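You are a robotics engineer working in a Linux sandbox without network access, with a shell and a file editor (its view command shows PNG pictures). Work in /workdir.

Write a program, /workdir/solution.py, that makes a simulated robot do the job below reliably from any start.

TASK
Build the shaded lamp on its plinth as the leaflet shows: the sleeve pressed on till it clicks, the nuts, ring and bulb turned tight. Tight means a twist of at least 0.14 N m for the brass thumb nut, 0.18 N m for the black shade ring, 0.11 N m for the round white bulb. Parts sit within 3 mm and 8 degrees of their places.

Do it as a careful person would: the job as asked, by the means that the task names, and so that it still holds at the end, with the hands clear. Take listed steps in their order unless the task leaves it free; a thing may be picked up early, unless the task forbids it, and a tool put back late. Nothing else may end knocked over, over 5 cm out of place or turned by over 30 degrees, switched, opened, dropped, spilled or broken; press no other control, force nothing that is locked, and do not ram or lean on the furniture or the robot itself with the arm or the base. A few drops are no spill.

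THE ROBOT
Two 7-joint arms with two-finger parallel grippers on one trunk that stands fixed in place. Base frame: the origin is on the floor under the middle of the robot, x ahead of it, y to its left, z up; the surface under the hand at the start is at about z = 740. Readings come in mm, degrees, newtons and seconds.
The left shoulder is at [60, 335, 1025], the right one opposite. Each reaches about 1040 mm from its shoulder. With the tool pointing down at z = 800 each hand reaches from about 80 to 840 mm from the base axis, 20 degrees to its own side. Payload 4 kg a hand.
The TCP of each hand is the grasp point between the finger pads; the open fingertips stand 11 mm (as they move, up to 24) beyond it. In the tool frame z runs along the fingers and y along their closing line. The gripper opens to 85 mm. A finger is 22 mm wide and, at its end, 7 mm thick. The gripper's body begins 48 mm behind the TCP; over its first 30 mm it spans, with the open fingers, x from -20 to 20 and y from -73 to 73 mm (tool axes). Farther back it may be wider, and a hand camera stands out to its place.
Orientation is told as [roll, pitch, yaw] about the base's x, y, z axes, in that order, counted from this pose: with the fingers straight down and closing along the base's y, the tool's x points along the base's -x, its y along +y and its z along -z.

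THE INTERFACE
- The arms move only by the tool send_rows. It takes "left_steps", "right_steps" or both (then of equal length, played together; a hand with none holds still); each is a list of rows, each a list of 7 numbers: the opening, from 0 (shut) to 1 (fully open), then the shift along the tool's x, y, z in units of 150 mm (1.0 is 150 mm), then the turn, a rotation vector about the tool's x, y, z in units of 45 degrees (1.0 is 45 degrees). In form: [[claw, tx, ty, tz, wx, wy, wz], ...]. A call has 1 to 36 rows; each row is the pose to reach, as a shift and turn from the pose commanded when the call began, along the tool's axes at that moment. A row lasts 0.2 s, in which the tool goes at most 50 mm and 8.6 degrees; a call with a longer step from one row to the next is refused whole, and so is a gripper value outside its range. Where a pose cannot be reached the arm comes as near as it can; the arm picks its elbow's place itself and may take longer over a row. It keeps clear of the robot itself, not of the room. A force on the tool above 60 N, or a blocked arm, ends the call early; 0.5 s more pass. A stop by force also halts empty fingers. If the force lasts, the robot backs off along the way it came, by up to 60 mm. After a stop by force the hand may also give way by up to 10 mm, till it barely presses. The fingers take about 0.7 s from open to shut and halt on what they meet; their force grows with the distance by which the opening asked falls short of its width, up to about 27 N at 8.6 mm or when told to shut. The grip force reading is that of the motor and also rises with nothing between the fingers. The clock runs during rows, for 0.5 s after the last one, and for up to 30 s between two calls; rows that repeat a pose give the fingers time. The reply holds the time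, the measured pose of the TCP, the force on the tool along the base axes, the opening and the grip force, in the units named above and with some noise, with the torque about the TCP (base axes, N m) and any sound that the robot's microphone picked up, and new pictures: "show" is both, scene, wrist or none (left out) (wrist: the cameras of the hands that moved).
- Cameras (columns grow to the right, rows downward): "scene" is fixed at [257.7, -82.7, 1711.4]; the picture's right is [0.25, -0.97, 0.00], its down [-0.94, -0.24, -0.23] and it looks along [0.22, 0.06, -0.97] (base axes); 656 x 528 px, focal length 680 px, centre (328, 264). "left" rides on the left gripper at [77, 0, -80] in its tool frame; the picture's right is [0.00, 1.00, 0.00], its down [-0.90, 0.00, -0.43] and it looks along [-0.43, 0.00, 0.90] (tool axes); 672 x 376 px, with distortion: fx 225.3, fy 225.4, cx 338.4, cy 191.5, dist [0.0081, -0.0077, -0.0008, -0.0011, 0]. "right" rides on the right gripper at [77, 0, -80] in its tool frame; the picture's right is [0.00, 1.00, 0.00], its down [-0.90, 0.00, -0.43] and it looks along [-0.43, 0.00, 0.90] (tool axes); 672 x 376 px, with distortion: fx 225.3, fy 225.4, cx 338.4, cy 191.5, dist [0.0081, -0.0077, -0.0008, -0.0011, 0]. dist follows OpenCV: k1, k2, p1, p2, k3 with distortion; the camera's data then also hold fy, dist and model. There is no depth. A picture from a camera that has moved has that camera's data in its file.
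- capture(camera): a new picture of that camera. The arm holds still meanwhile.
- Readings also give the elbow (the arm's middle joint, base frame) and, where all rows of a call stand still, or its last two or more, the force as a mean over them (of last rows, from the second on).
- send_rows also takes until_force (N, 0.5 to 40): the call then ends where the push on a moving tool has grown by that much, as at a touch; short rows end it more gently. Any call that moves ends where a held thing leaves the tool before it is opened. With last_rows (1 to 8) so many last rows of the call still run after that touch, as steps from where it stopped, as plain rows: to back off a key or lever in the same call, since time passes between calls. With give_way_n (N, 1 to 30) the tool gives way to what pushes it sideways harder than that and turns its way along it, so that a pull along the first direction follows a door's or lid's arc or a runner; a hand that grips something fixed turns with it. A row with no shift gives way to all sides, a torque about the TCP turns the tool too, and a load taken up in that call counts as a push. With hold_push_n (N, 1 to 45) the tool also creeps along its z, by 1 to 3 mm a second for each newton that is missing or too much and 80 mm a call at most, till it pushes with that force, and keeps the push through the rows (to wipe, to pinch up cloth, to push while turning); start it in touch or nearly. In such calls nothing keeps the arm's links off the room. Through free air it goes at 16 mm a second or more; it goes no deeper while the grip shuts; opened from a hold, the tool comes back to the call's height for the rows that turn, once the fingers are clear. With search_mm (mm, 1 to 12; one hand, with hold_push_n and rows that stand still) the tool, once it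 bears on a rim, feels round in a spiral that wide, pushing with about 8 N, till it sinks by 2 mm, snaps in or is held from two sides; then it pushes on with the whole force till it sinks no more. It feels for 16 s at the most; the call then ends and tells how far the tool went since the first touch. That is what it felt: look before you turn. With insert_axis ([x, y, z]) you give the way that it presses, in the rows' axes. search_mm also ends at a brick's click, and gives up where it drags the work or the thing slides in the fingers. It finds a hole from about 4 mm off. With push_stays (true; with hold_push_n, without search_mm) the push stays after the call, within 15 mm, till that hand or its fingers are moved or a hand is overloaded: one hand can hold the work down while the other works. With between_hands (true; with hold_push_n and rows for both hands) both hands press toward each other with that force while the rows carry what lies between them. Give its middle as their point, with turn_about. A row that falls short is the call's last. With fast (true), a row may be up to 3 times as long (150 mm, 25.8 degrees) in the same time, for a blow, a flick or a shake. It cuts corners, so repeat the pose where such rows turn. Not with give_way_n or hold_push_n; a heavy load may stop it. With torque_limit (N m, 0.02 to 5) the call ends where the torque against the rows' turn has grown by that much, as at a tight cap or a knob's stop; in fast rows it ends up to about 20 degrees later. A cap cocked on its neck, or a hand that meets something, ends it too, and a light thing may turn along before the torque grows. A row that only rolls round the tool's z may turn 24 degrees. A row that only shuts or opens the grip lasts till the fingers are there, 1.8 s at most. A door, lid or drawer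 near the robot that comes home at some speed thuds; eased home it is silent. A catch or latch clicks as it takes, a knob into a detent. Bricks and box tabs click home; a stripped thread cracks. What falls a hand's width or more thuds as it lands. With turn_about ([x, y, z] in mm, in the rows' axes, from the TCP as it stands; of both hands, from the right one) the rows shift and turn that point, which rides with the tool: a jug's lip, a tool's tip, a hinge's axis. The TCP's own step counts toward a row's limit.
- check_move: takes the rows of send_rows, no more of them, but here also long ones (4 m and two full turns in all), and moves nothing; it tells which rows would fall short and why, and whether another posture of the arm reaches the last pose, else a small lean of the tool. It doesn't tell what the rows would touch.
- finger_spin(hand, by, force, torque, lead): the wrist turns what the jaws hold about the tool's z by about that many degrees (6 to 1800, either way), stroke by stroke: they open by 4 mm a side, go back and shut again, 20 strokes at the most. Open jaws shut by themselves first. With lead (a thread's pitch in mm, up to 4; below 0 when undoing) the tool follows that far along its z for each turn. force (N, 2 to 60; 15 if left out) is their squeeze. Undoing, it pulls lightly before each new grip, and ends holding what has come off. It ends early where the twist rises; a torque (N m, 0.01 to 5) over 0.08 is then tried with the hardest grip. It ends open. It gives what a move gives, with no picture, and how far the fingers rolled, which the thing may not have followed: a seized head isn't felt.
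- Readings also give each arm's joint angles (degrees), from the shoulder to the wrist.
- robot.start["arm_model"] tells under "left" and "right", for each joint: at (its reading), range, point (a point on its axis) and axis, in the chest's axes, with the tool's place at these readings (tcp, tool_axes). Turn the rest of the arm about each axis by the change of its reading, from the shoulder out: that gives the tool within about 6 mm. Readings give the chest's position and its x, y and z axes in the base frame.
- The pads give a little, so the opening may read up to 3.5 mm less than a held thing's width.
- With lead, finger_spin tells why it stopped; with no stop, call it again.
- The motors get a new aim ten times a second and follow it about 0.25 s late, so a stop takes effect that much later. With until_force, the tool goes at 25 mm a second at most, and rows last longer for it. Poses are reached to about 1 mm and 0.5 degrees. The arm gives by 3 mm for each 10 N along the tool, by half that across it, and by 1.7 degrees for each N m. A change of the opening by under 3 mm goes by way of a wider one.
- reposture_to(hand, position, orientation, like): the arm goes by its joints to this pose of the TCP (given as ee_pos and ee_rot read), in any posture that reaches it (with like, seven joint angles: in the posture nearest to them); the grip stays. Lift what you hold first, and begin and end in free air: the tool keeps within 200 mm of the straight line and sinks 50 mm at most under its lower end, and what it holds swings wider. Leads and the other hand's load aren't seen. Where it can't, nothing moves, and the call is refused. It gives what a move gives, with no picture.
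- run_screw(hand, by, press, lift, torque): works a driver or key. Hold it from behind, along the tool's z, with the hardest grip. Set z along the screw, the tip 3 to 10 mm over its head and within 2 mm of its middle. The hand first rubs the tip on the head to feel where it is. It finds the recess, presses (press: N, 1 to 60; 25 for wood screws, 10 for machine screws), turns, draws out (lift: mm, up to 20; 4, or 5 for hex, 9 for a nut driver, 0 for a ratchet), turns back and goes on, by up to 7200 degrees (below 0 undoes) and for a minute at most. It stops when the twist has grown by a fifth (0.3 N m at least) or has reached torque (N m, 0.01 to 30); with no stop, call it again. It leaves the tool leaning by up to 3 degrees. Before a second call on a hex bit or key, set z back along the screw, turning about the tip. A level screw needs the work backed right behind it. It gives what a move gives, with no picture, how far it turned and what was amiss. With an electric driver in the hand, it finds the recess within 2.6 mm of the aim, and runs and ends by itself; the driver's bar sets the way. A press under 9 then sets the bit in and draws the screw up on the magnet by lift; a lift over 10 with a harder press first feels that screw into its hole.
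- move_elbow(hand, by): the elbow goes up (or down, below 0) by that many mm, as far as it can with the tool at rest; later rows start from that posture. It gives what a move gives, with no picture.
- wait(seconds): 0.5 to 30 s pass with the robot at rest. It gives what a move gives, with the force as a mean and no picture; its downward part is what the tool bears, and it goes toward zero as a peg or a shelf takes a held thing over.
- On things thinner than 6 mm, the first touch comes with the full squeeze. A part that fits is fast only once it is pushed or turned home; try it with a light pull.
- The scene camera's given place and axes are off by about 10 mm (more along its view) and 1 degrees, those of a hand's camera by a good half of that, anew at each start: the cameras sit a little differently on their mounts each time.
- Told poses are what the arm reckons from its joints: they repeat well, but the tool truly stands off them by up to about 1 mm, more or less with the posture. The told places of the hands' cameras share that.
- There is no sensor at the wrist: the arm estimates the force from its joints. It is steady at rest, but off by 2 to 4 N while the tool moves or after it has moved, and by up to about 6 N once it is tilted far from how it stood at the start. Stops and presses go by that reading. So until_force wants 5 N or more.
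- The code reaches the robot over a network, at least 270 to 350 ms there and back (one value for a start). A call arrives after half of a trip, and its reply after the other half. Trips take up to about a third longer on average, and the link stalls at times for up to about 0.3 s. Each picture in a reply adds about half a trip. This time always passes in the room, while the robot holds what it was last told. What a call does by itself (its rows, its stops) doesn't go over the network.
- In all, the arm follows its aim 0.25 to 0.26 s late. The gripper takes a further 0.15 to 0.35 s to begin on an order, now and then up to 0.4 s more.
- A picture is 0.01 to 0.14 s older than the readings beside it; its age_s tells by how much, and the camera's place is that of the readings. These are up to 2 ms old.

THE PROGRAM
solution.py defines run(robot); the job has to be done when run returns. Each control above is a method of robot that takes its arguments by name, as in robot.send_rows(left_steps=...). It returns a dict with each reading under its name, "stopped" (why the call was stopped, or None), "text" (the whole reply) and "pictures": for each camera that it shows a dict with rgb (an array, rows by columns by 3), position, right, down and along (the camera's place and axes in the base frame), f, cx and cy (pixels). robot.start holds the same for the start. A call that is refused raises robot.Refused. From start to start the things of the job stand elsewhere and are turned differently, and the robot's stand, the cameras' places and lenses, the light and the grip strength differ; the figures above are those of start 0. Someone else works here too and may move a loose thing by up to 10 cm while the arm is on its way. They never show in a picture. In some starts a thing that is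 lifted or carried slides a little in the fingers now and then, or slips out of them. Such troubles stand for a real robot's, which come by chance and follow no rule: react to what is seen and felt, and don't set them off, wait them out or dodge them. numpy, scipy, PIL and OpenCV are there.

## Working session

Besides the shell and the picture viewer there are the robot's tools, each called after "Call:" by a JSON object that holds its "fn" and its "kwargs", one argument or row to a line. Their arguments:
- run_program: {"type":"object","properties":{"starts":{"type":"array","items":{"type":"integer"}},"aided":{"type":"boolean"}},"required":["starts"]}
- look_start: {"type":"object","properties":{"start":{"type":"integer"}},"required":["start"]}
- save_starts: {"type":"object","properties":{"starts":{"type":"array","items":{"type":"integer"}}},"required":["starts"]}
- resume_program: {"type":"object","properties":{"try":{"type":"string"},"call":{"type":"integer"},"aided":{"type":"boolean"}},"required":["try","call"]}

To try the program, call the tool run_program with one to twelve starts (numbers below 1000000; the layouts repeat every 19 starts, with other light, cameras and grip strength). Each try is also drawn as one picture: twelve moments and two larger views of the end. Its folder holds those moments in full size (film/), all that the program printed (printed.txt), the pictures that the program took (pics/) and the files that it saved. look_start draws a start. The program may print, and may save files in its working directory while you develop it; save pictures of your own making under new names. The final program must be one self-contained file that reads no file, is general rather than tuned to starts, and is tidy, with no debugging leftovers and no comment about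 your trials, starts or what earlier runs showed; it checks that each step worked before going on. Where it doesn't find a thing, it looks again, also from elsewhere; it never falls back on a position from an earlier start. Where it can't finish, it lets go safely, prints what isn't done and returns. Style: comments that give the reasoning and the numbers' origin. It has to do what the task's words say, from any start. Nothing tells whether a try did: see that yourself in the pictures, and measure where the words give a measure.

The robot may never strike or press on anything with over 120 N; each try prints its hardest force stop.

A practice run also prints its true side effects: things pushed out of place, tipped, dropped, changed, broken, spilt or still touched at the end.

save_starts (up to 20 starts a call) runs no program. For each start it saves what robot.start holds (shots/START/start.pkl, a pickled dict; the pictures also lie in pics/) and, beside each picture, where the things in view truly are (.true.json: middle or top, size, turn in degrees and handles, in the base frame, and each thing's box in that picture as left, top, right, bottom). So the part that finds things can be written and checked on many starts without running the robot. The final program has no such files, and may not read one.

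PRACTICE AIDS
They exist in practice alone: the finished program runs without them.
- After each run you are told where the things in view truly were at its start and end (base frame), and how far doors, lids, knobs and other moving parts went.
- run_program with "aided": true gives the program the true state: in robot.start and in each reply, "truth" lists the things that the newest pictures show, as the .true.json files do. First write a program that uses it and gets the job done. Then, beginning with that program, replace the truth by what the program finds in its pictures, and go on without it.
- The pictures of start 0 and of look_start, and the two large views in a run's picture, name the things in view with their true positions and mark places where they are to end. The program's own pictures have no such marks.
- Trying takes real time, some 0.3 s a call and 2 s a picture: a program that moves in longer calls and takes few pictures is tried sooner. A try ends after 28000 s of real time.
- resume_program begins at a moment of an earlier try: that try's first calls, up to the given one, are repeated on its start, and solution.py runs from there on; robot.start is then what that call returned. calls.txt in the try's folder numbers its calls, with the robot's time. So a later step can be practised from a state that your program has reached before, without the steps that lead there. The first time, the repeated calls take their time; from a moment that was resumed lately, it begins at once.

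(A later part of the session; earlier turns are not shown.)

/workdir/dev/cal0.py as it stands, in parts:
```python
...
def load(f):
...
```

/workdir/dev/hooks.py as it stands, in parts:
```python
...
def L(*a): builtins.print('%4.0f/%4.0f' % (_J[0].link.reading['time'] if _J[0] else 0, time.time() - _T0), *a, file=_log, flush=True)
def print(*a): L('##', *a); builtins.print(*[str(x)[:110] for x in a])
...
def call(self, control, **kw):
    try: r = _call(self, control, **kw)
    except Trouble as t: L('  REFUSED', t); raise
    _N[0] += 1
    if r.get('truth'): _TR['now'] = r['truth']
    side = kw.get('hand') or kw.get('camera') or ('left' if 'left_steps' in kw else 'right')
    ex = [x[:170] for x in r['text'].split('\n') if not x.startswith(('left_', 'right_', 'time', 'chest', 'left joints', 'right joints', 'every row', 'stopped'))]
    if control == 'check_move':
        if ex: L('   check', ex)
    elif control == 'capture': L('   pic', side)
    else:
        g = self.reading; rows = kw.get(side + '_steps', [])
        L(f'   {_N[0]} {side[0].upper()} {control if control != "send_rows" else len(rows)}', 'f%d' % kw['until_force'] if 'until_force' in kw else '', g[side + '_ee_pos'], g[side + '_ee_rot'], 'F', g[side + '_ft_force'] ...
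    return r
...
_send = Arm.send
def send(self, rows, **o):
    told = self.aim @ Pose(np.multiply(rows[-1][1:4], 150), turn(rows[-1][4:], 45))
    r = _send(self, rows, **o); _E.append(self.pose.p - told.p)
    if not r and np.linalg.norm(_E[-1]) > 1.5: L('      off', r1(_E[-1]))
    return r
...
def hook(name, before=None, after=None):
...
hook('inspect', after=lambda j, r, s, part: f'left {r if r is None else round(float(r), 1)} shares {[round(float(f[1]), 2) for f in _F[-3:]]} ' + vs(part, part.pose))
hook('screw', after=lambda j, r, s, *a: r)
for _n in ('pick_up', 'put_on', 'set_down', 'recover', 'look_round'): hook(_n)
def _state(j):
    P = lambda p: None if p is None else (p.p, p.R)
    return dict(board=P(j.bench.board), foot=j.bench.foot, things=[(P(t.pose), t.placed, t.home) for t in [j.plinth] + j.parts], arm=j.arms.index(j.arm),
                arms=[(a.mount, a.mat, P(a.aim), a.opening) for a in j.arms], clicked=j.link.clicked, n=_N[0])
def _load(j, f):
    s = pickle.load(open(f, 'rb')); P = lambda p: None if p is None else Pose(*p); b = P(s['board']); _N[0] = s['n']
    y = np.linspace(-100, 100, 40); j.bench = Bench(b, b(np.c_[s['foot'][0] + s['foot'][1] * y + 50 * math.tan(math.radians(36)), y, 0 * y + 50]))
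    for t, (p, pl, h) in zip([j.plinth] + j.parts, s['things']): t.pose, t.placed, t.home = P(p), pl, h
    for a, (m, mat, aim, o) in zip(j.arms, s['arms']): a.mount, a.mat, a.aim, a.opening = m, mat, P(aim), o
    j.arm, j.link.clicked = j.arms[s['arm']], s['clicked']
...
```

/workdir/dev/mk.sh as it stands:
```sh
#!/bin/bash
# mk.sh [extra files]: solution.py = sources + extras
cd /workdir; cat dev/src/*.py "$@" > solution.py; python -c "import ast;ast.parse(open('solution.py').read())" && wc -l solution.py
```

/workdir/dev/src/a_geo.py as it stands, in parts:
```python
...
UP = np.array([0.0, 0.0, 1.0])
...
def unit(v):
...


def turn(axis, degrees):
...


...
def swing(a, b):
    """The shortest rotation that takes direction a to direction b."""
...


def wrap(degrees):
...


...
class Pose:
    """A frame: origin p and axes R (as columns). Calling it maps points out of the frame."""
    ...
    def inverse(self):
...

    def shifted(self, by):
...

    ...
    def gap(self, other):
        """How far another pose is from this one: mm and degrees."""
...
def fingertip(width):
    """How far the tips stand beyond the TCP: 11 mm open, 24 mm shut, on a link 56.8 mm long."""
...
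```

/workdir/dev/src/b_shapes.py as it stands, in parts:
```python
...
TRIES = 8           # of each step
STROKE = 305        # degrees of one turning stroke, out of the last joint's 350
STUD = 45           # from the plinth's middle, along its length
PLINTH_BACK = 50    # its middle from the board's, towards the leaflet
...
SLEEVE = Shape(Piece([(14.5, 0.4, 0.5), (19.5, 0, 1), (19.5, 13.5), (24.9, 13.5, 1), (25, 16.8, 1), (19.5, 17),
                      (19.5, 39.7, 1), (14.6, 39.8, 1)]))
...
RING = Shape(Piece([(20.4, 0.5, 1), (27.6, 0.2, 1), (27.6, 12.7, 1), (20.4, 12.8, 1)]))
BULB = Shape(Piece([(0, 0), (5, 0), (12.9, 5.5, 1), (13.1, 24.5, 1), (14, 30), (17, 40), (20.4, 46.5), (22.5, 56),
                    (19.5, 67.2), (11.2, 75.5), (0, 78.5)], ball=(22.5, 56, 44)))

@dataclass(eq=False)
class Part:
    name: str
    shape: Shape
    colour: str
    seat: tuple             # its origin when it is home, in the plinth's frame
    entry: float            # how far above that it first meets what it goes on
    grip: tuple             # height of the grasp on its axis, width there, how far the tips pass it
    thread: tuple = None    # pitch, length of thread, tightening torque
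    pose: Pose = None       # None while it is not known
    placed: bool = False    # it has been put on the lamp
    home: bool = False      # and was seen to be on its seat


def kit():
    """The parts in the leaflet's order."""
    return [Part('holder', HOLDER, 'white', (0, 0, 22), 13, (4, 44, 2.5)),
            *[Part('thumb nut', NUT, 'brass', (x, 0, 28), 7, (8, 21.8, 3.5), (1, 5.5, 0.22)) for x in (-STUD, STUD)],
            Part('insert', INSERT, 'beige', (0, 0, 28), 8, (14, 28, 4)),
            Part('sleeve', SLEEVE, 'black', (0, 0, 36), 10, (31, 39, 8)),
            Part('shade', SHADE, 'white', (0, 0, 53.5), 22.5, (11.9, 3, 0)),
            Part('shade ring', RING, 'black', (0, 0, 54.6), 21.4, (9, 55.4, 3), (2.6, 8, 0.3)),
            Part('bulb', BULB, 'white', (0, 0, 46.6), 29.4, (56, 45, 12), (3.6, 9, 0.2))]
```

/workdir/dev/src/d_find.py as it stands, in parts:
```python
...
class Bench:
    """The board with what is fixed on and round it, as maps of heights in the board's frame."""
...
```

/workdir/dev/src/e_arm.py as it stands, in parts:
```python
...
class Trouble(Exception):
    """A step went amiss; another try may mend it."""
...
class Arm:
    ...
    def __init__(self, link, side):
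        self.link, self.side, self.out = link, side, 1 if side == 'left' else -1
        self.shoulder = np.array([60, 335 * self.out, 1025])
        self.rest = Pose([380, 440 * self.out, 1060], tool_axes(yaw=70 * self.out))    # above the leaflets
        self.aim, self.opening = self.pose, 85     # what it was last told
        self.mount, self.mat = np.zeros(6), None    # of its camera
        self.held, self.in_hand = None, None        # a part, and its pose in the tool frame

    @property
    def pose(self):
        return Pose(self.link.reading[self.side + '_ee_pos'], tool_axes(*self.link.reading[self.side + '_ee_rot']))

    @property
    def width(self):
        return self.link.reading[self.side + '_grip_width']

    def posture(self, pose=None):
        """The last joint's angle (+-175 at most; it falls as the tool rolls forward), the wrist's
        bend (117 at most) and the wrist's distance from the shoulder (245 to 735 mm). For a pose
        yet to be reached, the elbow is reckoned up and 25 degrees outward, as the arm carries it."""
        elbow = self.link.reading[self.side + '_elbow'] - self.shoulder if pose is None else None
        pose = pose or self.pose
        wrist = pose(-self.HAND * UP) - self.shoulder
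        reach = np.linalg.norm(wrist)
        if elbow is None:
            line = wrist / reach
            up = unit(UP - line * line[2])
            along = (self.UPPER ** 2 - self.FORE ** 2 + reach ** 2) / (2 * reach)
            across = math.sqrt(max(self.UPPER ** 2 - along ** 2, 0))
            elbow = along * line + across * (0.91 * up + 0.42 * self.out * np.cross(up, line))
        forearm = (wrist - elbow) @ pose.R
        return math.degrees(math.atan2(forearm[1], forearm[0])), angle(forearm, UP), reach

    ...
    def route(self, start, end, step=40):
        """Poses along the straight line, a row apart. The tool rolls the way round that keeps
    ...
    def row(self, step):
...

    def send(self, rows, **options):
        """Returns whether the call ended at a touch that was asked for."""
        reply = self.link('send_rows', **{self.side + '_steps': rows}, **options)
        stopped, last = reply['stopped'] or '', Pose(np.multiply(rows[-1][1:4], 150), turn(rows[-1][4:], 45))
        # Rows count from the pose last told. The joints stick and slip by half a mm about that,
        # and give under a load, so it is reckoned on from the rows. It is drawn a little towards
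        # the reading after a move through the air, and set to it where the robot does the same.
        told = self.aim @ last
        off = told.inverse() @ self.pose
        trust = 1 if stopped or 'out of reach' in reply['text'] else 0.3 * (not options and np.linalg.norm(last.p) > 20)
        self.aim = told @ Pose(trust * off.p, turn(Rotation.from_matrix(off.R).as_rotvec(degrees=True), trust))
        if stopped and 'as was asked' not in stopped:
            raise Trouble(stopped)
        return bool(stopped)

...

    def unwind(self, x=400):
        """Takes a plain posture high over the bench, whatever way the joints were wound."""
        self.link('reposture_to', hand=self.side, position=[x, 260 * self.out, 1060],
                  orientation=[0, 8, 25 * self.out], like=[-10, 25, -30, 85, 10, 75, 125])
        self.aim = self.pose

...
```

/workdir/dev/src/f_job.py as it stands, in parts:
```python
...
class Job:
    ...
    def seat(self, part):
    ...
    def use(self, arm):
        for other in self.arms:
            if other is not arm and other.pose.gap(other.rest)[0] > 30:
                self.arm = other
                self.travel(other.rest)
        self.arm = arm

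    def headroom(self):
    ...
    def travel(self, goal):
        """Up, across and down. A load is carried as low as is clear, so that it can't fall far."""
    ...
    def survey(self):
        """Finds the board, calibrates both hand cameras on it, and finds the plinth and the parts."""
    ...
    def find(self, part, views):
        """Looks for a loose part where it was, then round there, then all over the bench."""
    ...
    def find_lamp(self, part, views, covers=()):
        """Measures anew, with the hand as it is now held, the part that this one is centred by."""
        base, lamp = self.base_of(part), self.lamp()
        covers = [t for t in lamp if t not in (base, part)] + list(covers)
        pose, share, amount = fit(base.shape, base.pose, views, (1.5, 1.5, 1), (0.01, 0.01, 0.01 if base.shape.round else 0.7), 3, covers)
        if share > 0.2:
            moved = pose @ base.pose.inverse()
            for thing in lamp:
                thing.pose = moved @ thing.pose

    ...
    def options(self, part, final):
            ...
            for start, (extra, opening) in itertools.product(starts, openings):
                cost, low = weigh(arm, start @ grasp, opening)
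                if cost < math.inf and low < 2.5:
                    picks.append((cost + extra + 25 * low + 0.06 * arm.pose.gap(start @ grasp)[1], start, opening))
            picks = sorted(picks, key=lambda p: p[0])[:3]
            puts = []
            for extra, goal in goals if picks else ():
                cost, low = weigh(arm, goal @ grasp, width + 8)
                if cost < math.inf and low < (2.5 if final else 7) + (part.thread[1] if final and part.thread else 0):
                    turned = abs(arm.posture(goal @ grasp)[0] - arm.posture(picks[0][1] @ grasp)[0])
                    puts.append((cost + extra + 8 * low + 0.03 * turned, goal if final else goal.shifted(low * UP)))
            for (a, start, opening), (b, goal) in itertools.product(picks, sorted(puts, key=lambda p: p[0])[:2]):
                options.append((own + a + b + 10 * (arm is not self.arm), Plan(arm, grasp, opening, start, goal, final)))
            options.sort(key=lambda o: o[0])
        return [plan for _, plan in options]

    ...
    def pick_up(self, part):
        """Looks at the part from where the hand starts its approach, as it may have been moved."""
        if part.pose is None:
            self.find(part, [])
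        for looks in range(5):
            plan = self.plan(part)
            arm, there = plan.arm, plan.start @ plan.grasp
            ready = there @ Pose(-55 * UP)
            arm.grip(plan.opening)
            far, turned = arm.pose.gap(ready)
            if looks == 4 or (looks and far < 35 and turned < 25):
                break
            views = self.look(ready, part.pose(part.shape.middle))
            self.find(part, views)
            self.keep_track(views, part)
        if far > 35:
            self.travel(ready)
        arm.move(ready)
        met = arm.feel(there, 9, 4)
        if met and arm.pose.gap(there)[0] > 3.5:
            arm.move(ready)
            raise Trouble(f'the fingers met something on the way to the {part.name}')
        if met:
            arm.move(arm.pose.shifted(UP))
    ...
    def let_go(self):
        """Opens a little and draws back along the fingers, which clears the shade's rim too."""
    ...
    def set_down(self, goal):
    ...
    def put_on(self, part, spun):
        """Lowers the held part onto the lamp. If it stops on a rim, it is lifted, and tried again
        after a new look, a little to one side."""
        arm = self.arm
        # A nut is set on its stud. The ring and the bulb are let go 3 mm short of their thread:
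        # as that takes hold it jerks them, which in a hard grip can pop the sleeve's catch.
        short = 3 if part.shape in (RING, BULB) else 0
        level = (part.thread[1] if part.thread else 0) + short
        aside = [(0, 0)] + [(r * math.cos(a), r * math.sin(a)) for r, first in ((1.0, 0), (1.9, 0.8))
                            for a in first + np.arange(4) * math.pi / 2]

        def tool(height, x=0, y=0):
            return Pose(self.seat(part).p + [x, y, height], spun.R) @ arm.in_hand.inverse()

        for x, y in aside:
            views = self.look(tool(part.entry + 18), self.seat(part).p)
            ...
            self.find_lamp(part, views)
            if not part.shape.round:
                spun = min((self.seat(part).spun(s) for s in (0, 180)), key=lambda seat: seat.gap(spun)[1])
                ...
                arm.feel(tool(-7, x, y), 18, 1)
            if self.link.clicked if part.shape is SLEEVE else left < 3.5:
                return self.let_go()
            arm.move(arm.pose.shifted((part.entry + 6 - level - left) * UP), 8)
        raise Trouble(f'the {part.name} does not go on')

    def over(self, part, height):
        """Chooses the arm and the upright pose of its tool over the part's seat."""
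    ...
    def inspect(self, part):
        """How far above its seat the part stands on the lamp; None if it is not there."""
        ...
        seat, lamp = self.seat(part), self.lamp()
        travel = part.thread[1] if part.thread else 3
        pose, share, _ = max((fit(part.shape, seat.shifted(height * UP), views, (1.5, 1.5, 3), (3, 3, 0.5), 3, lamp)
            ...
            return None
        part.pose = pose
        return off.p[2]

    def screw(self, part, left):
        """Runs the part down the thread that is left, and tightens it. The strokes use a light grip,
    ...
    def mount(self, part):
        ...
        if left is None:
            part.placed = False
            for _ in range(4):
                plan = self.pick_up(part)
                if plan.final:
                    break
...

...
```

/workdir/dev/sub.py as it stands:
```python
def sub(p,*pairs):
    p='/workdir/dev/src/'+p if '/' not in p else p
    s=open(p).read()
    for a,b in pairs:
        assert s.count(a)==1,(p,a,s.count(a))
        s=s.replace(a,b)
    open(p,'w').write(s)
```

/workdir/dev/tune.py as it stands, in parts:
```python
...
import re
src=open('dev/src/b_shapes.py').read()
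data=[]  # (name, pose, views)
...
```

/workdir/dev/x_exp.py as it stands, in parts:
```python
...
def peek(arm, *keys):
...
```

```bash
cd /workdir && cat > w/ed1.py <<'E'
exec(open('/workdir/dev/sub.py').read())
sub('b_shapes.py',
("STROKE = 305        # degrees of one turning stroke, out of the last joint's 350\n", ""),
('''@dataclass(eq=False)
class Part:''', '''@dataclass
class Thread:
    pitch: float
    turns: float            # from its start to its seat
    tight: float            # N m, as the task asks
    squeeze: float          # N, a grip that slips at about 1.8 times that (friction 0.65)

    @property
    def length(self):
        return self.pitch * self.turns


@dataclass(eq=False)
class Part:'''),
('''    thread: tuple = None    # pitch, length of thread, tightening torque
''', '''    thread: Thread = None
'''),
('''    home: bool = False      # and was seen to be on its seat
''', '''    left: float = 0         # of its thread, reckoned from the turns made since
    tight: bool = False
    home: bool = False      # it was seen to be on its seat
'''),
("(1, 5.5, 0.22))", "Thread(0.8, 6, 0.14, 19))"),
("(2.6, 8, 0.3))", "Thread(2.6, 3, 0.18, 9))"),
("(3.6, 9, 0.2))", "Thread(3.6, 2.5, 0.11, 7))"))

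s = open('/workdir/dev/src/e_arm.py').read()
a, b = s.index('    def send(self, rows'), s.index('    def unwind(self')
s = s[:a] + '''    def send(self, rows, harmless='asked', **options):
        """Plays the rows, and returns whether one of the harmless stops ended them."""
        reply = self.link('send_rows', **{self.side + '_steps': rows}, **options)
        stopped, last = reply['stopped'] or '', Pose(np.multiply(rows[-1][1:4], 150), turn(rows[-1][4:], 45))
        # Rows count from the pose last told. The joints stick and slip by half a mm about that,
        # and give under a load, so it is reckoned on from the rows, as the robot does.
        if "row's line" in stopped and 'until_force' in options:
            self.aim = self.aim @ Pose(unit(last.p) * (unit(last.p) @ self.aim.inverse()(self.pose.p)))
        else:
            self.aim = self.pose if stopped or 'out of reach' in reply['text'] else self.aim @ last
        if stopped and not re.search(harmless, stopped):
            raise Trouble(stopped)
        return bool(stopped)

    def trim(self):
        """After a move through the air: draws the reckoning a little towards the reading."""
        off = self.aim.inverse() @ self.pose
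        self.aim = self.aim @ Pose(0.3 * off.p, turn(Rotation.from_matrix(off.R).as_rotvec(degrees=True), 0.3))

    def follow(self, poses, **options):
        """Goes through the poses, in calls of at most 36 rows and under half a turn."""
        while poses:
            here = self.aim
            count = next((k for k, pose in enumerate(poses[:36]) if here.gap(pose)[1] > 165), min(len(poses), 36))
            if self.send([self.row(here.inverse() @ pose) for pose in poses[:count]], **options):
                return True
            far, turned = self.aim.gap(poses[count - 1])
            if far > 5 or turned > 4:
                raise Trouble(f'the {self.side} arm fell short')
            if not options and here.gap(self.aim)[0] > 20:
                self.trim()
            poses = poses[count:]
        return False

    def move(self, goal, step=25):
        far, turned = self.aim.gap(goal)
        if far > 0.3 or turned > 0.3:
            self.follow(self.route(self.aim, goal, step))

    def feel(self, goal, force=7, step=2):
        """Goes slowly towards the goal and returns whether it met something. A stop acts 0.25 s
        late, which at 2 mm a row adds about 8 N."""
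        return self.follow(self.route(self.aim, goal, step), until_force=force)

    def grip(self, opening):
        opening = float(np.clip(opening, 0, 85))
        if opening != self.opening:
            self.opening = opening
            self.send([self.row(Pose())], 'left the tool')
        if not opening:
            self.strength = max(self.link.reading[self.side + '_finger_force'], 15)

    def squeeze(self, width, force):
        """The fingers' force grows evenly, to their full strength at 8.6 mm; friction takes 1.3 N."""
        self.grip(width - 8.6 * (force + 1.3) / self.strength)

    def roll(self, degrees, pitch=0.0, rate=23.5, **options):
        """Turns the tool about its z, following a thread of that pitch, at so many degrees a row.
        Returns how far it got."""
        start, count = self.aim, math.ceil(abs(degrees) / rate)
        self.send([[self.opening / 85, 0, 0, float(pitch * part / 360 / 150), 0, 0, float(part / 45)]
                   for part in degrees * np.arange(1, count + 1) / count], 'asked|left the tool', **options)
        x, y, _ = start.R.T @ self.aim.R[:, 0]
        return degrees / 2 + wrap(math.degrees(math.atan2(y, x)) - degrees / 2)

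''' + s[b:]
s = s.replace('''        self.aim, self.opening = self.pose, 85     # what it was last told
''', '''        self.aim, self.opening = self.pose, 85      # what it was last told
        self.strength = 27                          # of its full grip, till that has been read
''').replace('''    def posture(self, pose=None):
''', '''    @property
    def twist(self):
        """The torque against a forward roll of the upright tool."""
        return self.link.reading[self.side + '_torque'][2]

    @property
    def wound(self):
        """The last joint's reading, signed so that it rises as the tool rolls forward."""
        return self.out * self.link.reading[self.side + '_joint angles'][6]

    @property
    def flipped(self):
        """The wrist has passed through straight, and now bends the other way, near its stops."""
        return self.link.reading[self.side + '_joint angles'][5] < 0

    def posture(self, pose=None):
''')
open('/workdir/dev/src/e_arm.py', 'w').write(s)

sub('f_job.py',
('''                self.travel(other.rest)
        self.arm = arm
''', '''                self.park()
        self.arm = arm
        if arm and arm.flipped:
            self.straighten()

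    def straighten(self):
        """Lifts the empty hand well clear, and takes a plain posture."""
        arm = self.arm
        arm.send([arm.row(arm.aim.inverse() @ pose)
                  for pose in arm.route(arm.aim, arm.aim.shifted(max(1000 - arm.aim.p[2], 1) * UP), 25)])
        arm.unwind()

    def park(self):
        try:
            self.travel(self.arm.rest)
        except Trouble:
            self.straighten()
            self.travel(self.arm.rest)
'''),
('''            moved = pose @ base.pose.inverse()
''', '''            moved = pose.shifted((base.pose.p[2] - pose.p[2]) * UP) @ base.pose.inverse()     # its height is known
'''),
("(part.thread[1] if final and part.thread else 0)", "(part.thread.length if final and part.thread else 0)"),
('''            arm.grip(plan.opening)
            arm.move(ready)
            raise Trouble(f'the fingers closed to {arm.width} mm on the {part.name}')
        arm.held, arm.in_hand = part, Pose(off) @ plan.grasp.inverse()
''', '''            trouble = Trouble(f'the fingers closed to {arm.width} mm on the {part.name}')
            arm.grip(plan.opening)
            arm.move(ready)
            raise trouble
        arm.held, arm.in_hand, part.pose = part, Pose(off) @ plan.grasp.inverse(), plan.start
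'''),
("level = (part.thread[1] if part.thread else 0) + short", "level = (part.thread.length if part.thread else 0) + short"),
('''            if self.link.clicked if part.shape is SLEEVE else left < 3.5:
                return self.let_go()
''', '''            if self.link.clicked if part.shape is SLEEVE else left < 3.5:
                part.placed, part.tight, part.left = True, False, level - short
                return self.let_go()
'''),
("travel = part.thread[1] if part.thread else 3", "travel = part.thread.length if part.thread else 3"),
('''        part.pose = pose
        return off.p[2]
''', '''        part.pose = seat.shifted(off.p[2] * UP)
        return off.p[2]
'''))
s = open('/workdir/dev/src/f_job.py').read()
s = s[:s.index('    def screw(self, part, left):')] + '''    def reach_round(self, part, left):
        """Brings the open fingers down round a part that stands on the lamp, that far above its
        seat. Returns where the TCP is to be when the part is home."""
        height, width, beyond = part.grip
        pose = self.over(part, height - beyond + fingertip(width) + left)
        arm = self.arm
        arm.grip(width + 8)
        self.travel(pose.shifted((part.shape.height - height + beyond + 16) * UP))
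        if arm.feel(pose, 9, 3):
            raise Trouble(f'the fingers met something on the way to the {part.name}')
        return pose.p - left * UP

    def draw_off(self, part):
        self.arm.grip(part.grip[1] + 8)
        self.arm.move(self.arm.aim.shifted(40 * UP))

    def screw(self, part, seen):
        """Runs the part down its thread, of which so much was seen to be left, and tightens it.

        A hard grip would hand the arm's small swerves on to the sleeve, whose catch lets go when
        it is pried by as little as 1 degree; so would fingers that slip far on the ring's flats.
        Hence half the squeeze while the part surely runs free, and then slow strokes that end as
        the twist rises. The squeeze caps that twist, so nothing can be stripped."""
        thread, width = part.thread, part.grip[1]
        part.left, squeeze = max(part.left, seen - 1.5), thread.squeeze
        home, arm = self.reach_round(part, max(part.left, 0)), self.arm
        least = min(part.left, 0) - 1.5 * thread.pitch
        for _ in range(30):
            free = part.left / thread.pitch * 360 - 45
            if arm.wound > (-90 if free > 30 else 60):
                arm.roll(-150 - arm.wound)      # of the joint's +-175
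                arm.trim()
            arm.move(Pose(home + max(part.left, 0) * UP, swing(arm.aim.axis, -UP) @ arm.aim.R))
            if free > 30:
                arm.squeeze(width, thread.squeeze / 2)
                rolled = arm.roll(min(free, 163 - arm.wound), thread.pitch)
                arm.grip(width + 7)
            else:
                arm.squeeze(width, squeeze)
                rolled = arm.roll(min(120, 158 - arm.wound), thread.pitch * (part.left > 0), 4, torque_limit=0.18)
                # The proof: 4 degrees more wind the arm up till the fingers slip. The reading is off
                # by 0.1 N m, but nearly alike with the fingers shut and open.
                arm.roll(4)
                twist = arm.twist
                arm.grip(width + 7)
                twist -= arm.twist
                part.tight = twist > thread.tight + 0.07
                if twist > thread.tight / 2:
                    squeeze = min(1.15 * squeeze, 1.6 * thread.squeeze)
            part.left -= rolled / 360 * thread.pitch
            if part.tight or part.left < least or self.sleeve_is_loose():
                break
        self.draw_off(part)

    def sleeve_is_loose(self):
        return any(part.placed for part in self.parts if part.shape is SLEEVE) and not self.link.clicked

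    def click_home(self):
        """Presses the sleeve on again, by the topmost part that is fixed to it. The catch takes
        only after it has been lifted clear."""
        part = [part for part in self.parts if part.placed and part.shape in (SLEEVE, RING, BULB)][-1]
        left = self.inspect(part)
        if left is None:
            raise Trouble(f'the {part.name} is no longer on the lamp')
        self.reach_round(part, left)
        arm, pose = self.arm, self.arm.aim
        arm.grip(0)
        arm.move(pose.shifted(12 * UP), 3)
        if not arm.feel(pose.shifted(-2 * UP), 12) and not self.link.clicked:
            arm.feel(pose.shifted(-9 * UP), 18, 1)
        self.draw_off(part)

    def mount(self, part):
        """One of the leaflet's steps, taken on from wherever the part has got to."""
        if self.sleeve_is_loose():
            self.click_home()
        left = self.inspect(part) if part.placed else None
        if left is None:
            for _ in range(4):
                plan = self.pick_up(part)
                if plan.final:
                    break
                self.set_down(plan.goal)
            else:
                raise Trouble(f'the {part.name} will not stand upright')
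            self.put_on(part, plan.goal)
            left = self.inspect(part)
        if left is not None and part.thread and not part.tight and not self.sleeve_is_loose():
            self.screw(part, left)
            left = self.inspect(part)
        if self.sleeve_is_loose():
            raise Trouble("the sleeve's catch let go")
        if left is None or left > 2.5:
            part.placed = left is not None and part.thread is not None
            part.tight = False
            raise Trouble(f'the {part.name} is not on its seat')
        if part.thread and not part.tight:
            raise Trouble(f'the {part.name} is not yet tight')
        part.home = True

    def recover(self):
        """Leaves the hand empty, clear and in a plain posture. What it held goes back where it lay."""
        arm, part = self.arm, self.arm.held
        if part and arm.width < max(part.grip[1] - 6, 1):
            part.pose, arm.held = arm.pose @ arm.in_hand, None      # it slipped out near here
        if arm.held:
            self.set_down(part.pose)
        elif arm.width > 1:
            arm.grip(max(arm.opening, arm.width + 7 * (arm.width > arm.opening + 1)))
        self.straighten()

    def build(self):
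        self.survey()
        for part in self.parts:
            for attempt in range(TRIES):
                try:
                    if attempt:
                        self.recover()
                    self.mount(part)
                    break
                except Trouble as trouble:
                    print(f'The {part.name} is not on yet: {trouble}.')
            else:
                raise Trouble(f'{TRIES} tries at the {part.name} failed')
            print(f'The {part.name} is on.')


def run(robot):
    job = Job(robot)
    try:
        job.build()
        print('The lamp is built.')
    except Trouble as trouble:
        print(f'Stopped: {trouble}. Not done:', ', '.join(part.name for part in job.parts if not part.home))
    try:
        if job.arm.held or not job.parts[-1].home:
            job.recover()
        if job.bench:
            job.use(None)
    except Trouble as trouble:
        print(f'The hands are not parked: {trouble}.')
'''
s = s.replace('''            self.find(part, views)
            return None
''', '''            part.placed = False
            self.find(part, views)
            return None
''')
open('/workdir/dev/src/f_job.py', 'w').write(s)
sub('/workdir/dev/hooks.py',
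("def send(self, rows, **o):", "def send(self, rows, *a, **o):"),
("r = _send(self, rows, **o)", "r = _send(self, rows, *a, **o)"),
("hook('screw', after=lambda j, r, s, *a: r)", "hook('screw', after=lambda j, r, s, part, *a: f'tight {part.tight} left {part.left:.1f}')"),
("'recover', 'look_round')", "'recover', 'look_round', 'click_home', 'straighten')"),
("things=[(P(t.pose), t.placed, t.home) for", "things=[(P(t.pose), t.placed, t.home, t.left, t.tight) for"),
("for t, (p, pl, h) in zip([j.plinth] + j.parts, s['things']): t.pose, t.placed, t.home = P(p), pl, h", "for t, (p, *r) in zip([j.plinth] + j.parts, s['things']): t.pose = P(p); t.placed, t.home, t.left, t.tight = r"),
("P(a.aim), a.opening) for a", "P(a.aim), a.opening, a.strength) for a"),
("for a, (m, mat, aim, o) in zip(j.arms, s['arms']): a.mount, a.mat, a.aim, a.opening = m, mat, P(aim), o", "for a, (m, mat, aim, o, st) in zip(j.arms, s['arms']): a.mount, a.mat, a.aim, a.opening, a.strength = m, mat, P(aim), o, st"),
("(r['stopped'] or '').split(';')[0][-60:]", "(r['stopped'] or '').replace('the force on the tool changed by as much as was asked', 'TOUCH').replace('the commanded pose', 'cmd')[11:110]"))
E
python w/ed1.py && grep -n "^ *[0-9]*/ *[0-9]* *< survey" runs/018_start114/log.txt && grep -n "locate\|inspect" runs/018_start114/log.txt | tail -22 | cut -c1-170; python - <<'E'
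import pickle
d=pickle.load(open('/workdir/w/survey114.pkl','rb')); print(d['mounts'],d['mats'],[(n,None if p is None else p[0].round(1)) for n,p in d['things']])
E
```

```text
48:  51/  97  < survey board [524.5, -40.4, 740.0] foot [ 1.433e+02 -3.000e-02] mounts [[-0.7, -0.7, -2.9, -0.1, -0.5, 0.1], [1.7, -1.8, -3.5, -0.5, -0.2, 0.2]] plinth [574.8, -40.1, 752.4]
231: 332/ 518  > inspect thumb nut
241: 339/ 527  < inspect left 4.5 shares [0.75, 0.75, 0.75] [573.8, 5.8, 791.4] tilt 1 | err [-0.2, -0.2, 0.4] true tilt 0
283: 468/ 784  > inspect thumb nut
293: 475/ 794  < inspect left -0.0 shares [0.72, 0.73, 0.32] [575.5, 5.7, 787.1] tilt 3 | err [0.5, -0.3, 1.1] true tilt 0
306: 492/ 810   locate insert (10, 10) [499.7, 200.2, 761.6] tilt 0 | err [-0.3, 0.2, 0.6] true tilt 0 0.5s
328: 517/ 842  > inspect insert
338: 525/ 852  < inspect left 1.0 shares [0.56, 0.56, 0.56] [576.3, -40.3, 790.4] tilt 3 | err [-0.7, -0.3, 1.4] true tilt 0
350: 534/ 863   locate sleeve (10, 10) [430.6, 95.0, 772.3] tilt 0 | err [-0.4, -0.0, 0.3] true tilt 0 0.7s
375: 560/ 896  > inspect sleeve
385: 567/ 904  < inspect left 0.4 shares [0.54, 0.53, 0.53] [575.4, -39.7, 808.3] tilt 1 | err [-0.6, 0.3, 0.3] true tilt 0
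397: 578/ 916   locate shade (10, 10) [582.1, -222.2, 762.4] tilt 0 | err [1.1, -0.2, -0.6] true tilt 0 0.3s
418: 603/ 945  > inspect shade
428: 612/ 955  < inspect left -0.1 shares [0.84, 0.76, 0.76] [575.0, -40.5, 816.3] tilt 0 | err [0.0, 0.5, 0.3] true tilt 0
440: 620/ 964   locate shade ring (10, 10) [439.5, -29.2, 758.7] tilt 0 | err [-0.5, -0.2, 0.7] true tilt 0 0.7s
462: 644/ 994  > inspect shade ring
471: 650/1003  < inspect left 6.0 shares [0.22, 0.53, 0.53] [575.6, -39.9, 820.6] tilt 1 | err [-0.4, 0.1, -0.4] true tilt 0
501: 742/1156  > inspect shade ring
510: 749/1165  < inspect left -1.3 shares [0.59, 0.57, 0.31] [575.3, -39.2, 814.3] tilt 1 | err [0.3, -0.2, 0.3] true tilt 0
514: 752/1167  > inspect shade ring
523: 757/1175  < inspect left -1.4 shares [0.57, 0.56, 0.3] [575.4, -39.2, 814.4] tilt 1 | err [0.4, -0.2, 0.4] true tilt 0
533: 792/1235  > inspect shade ring
542: 798/1243  < inspect left -1.4 shares [0.58, 0.56, 0.3] [575.0, -39.5, 814.6] tilt 1 | err [-0.0, 0.5, 0.6] true tilt 0
[array([-0.802401  , -1.00534995, -2.90317175, -0.16234667, -0.46794653,
        0.09687458]), array([ 1.92591189, -1.62393236, -3.29862053, -0.49568415, -0.21905094,
        0.12596145])] [array([ 86., 106.,  97.]), array([ 95., 111., 100.])] [('plinth', array([574.8, -40.1, 752.3])), ('holder', array([596.4, 180.1, 753.8])), ('thumb nut', array([ 477.4, -154. ,  752.4])), ('thumb nut', array([374. , 175.8, 740.7])), ('insert', array([499.6, 200. , 753. ])), ('sleeve', array([430.7,  95. , 752.6])), ('shade', array([ 580.8, -222.5,  752.5])), ('shade ring', array([439.7, -29.2, 752.2])), ('bulb', array([ 461.6, -290.5,  753. ]))]
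```

```bash
cd /workdir && cat > w/e4.py <<'E'
def _run(robot):
    job = Job(robot); _JF[0] = 6
    s = pickle.load(open('/workdir/w/survey114.pkl', 'rb')); b = Pose(*s['board']); y = np.linspace(-100, 100, 40)
    job.bench = Bench(b, b(np.c_[s['foot'][0] + s['foot'][1] * y + 50 * math.tan(math.radians(36)), y, 0 * y + 50]))
    for t, (n, p) in zip([job.plinth] + job.parts, s['things']): t.pose = Pose(*p)
    for a, m, mat in zip(job.arms, s['mounts'], s['mats']): a.mount, a.mat, a.opening = m, mat, round(a.width)
    job.plinth.pose.p[:2] = 575.5, -40
    for p in job.parts[:-1]: p.pose = job.seat(p); p.placed = True; p.home = p is not job.parts[-2]
    ring, bulb = job.parts[-2:]; ring.left = 7.8; ring.pose = ring.pose.shifted(8 * UP); job.link.clicked = True
    for part in (ring, bulb):
        for attempt in range(3):
            try:
                if attempt: job.recover()
                job.mount(part); break
            except Trouble as t: print(t)
        peek(job.arm, 'shade ring', 'sleeve', 'bulb')
_roll = Arm.roll
def roll_(self, *a, **k):
    r = _roll(self, *a, **k)
    if a[0] > 0 and a[0] != 4: L('   rolled', round(r), 'of', round(a[0])); peek(self, 'shade ring', 'sleeve', 'bulb')
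    return r
Arm.roll = roll_
E
sed -i '/^_follow = Arm.follow/,$d' dev/x_exp.py; dev/mk.sh dev/hooks.py dev/x_exp.py w/e4.py
```

```text
1654 solution.py
```

Call:
{"fn": "resume_program", "kwargs": {
  "try": "018_start114",
  "call": 328,
  "aided": true
}}

```text
start 114: the program ran to its end; ended at 900 s after 142 calls; force stops 0; side effects: none; picture: runs/023_start114/film.png
truly, at the start (base frame, mm): porcelain lamp holder middle [600.0, 183.0, 759.0], turned -74.0 degrees; contact insert middle [500.0, 200.0, 761.0], turned -132.0 degrees; enamel lamp shade middle [581.0, -222.0, 763.0], turned -104.0 degrees; brass thumb nut middle [374.0, 177.0, 746.0], turned 19.0 degrees; brass thumb nut middle [477.0, -153.0, 758.0], turned -45.0 degrees; black holder sleeve middle [431.0, 95.0, 772.0], turned -157.0 degrees; black shade ring middle [440.0, -29.0, 758.0], turned 110.0 degrees; round white bulb middle [462.0, -290.0, 791.0], turned -141.0 degrees; orange pin keeper middle [535.0, -363.0, 758.0], turned -90.0 degrees; flat mains blade middle [545.0, -421.0, 766.0], turned -90.0 degrees; green circuit board middle [465.0, -425.0, 766.0], turned -90.0 degrees; lamp plinth middle [575.0, -40.0, 769.0], turned -90.0 degrees; shaded lamp work board middle [525.0, -40.0, 757.0], turned -90.0 degrees; flat mains blade middle [545.0, -459.0, 766.0], turned -90.0 degrees; shaded lamp leaflet middle [781.0, -57.0, 873.0], turned -87.0 degrees; night light back shell middle [541.0, -555.0, 783.0], turned -90.0 degrees
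truly, at the end (base frame, mm): porcelain lamp holder middle [575.0, -40.0, 781.0], turned -91.0 degrees; contact insert middle [575.0, -40.0, 789.0], turned -139.0 degrees; enamel lamp shade middle [576.0, -39.0, 816.0], turned 116.0 degrees; black holder sleeve middle [575.0, -39.0, 808.0], turned 4.0 degrees; black shade ring middle [575.0, -39.0, 813.0], turned -95.0 degrees; round white bulb middle [575.0, -39.0, 846.0], turned -39.0 degrees; lamp plinth middle [575.0, -40.0, 769.0], turned -91.0 degrees; shaded lamp work board middle [525.0, -40.0, 757.0], turned -90.0 degrees; shaded lamp leaflet middle [781.0, -57.0, 873.0], turned -87.0 degrees; orange pin keeper middle [535.0, -363.0, 758.0], turned -90.0 degrees; flat mains blade middle [545.0, -421.0, 766.0], turned -90.0 degrees; green circuit board middle [465.0, -425.0, 766.0], turned -90.0 degrees
the sleeve's catch let go
the sleeve's catch let go
the sleeve's catch let go
```

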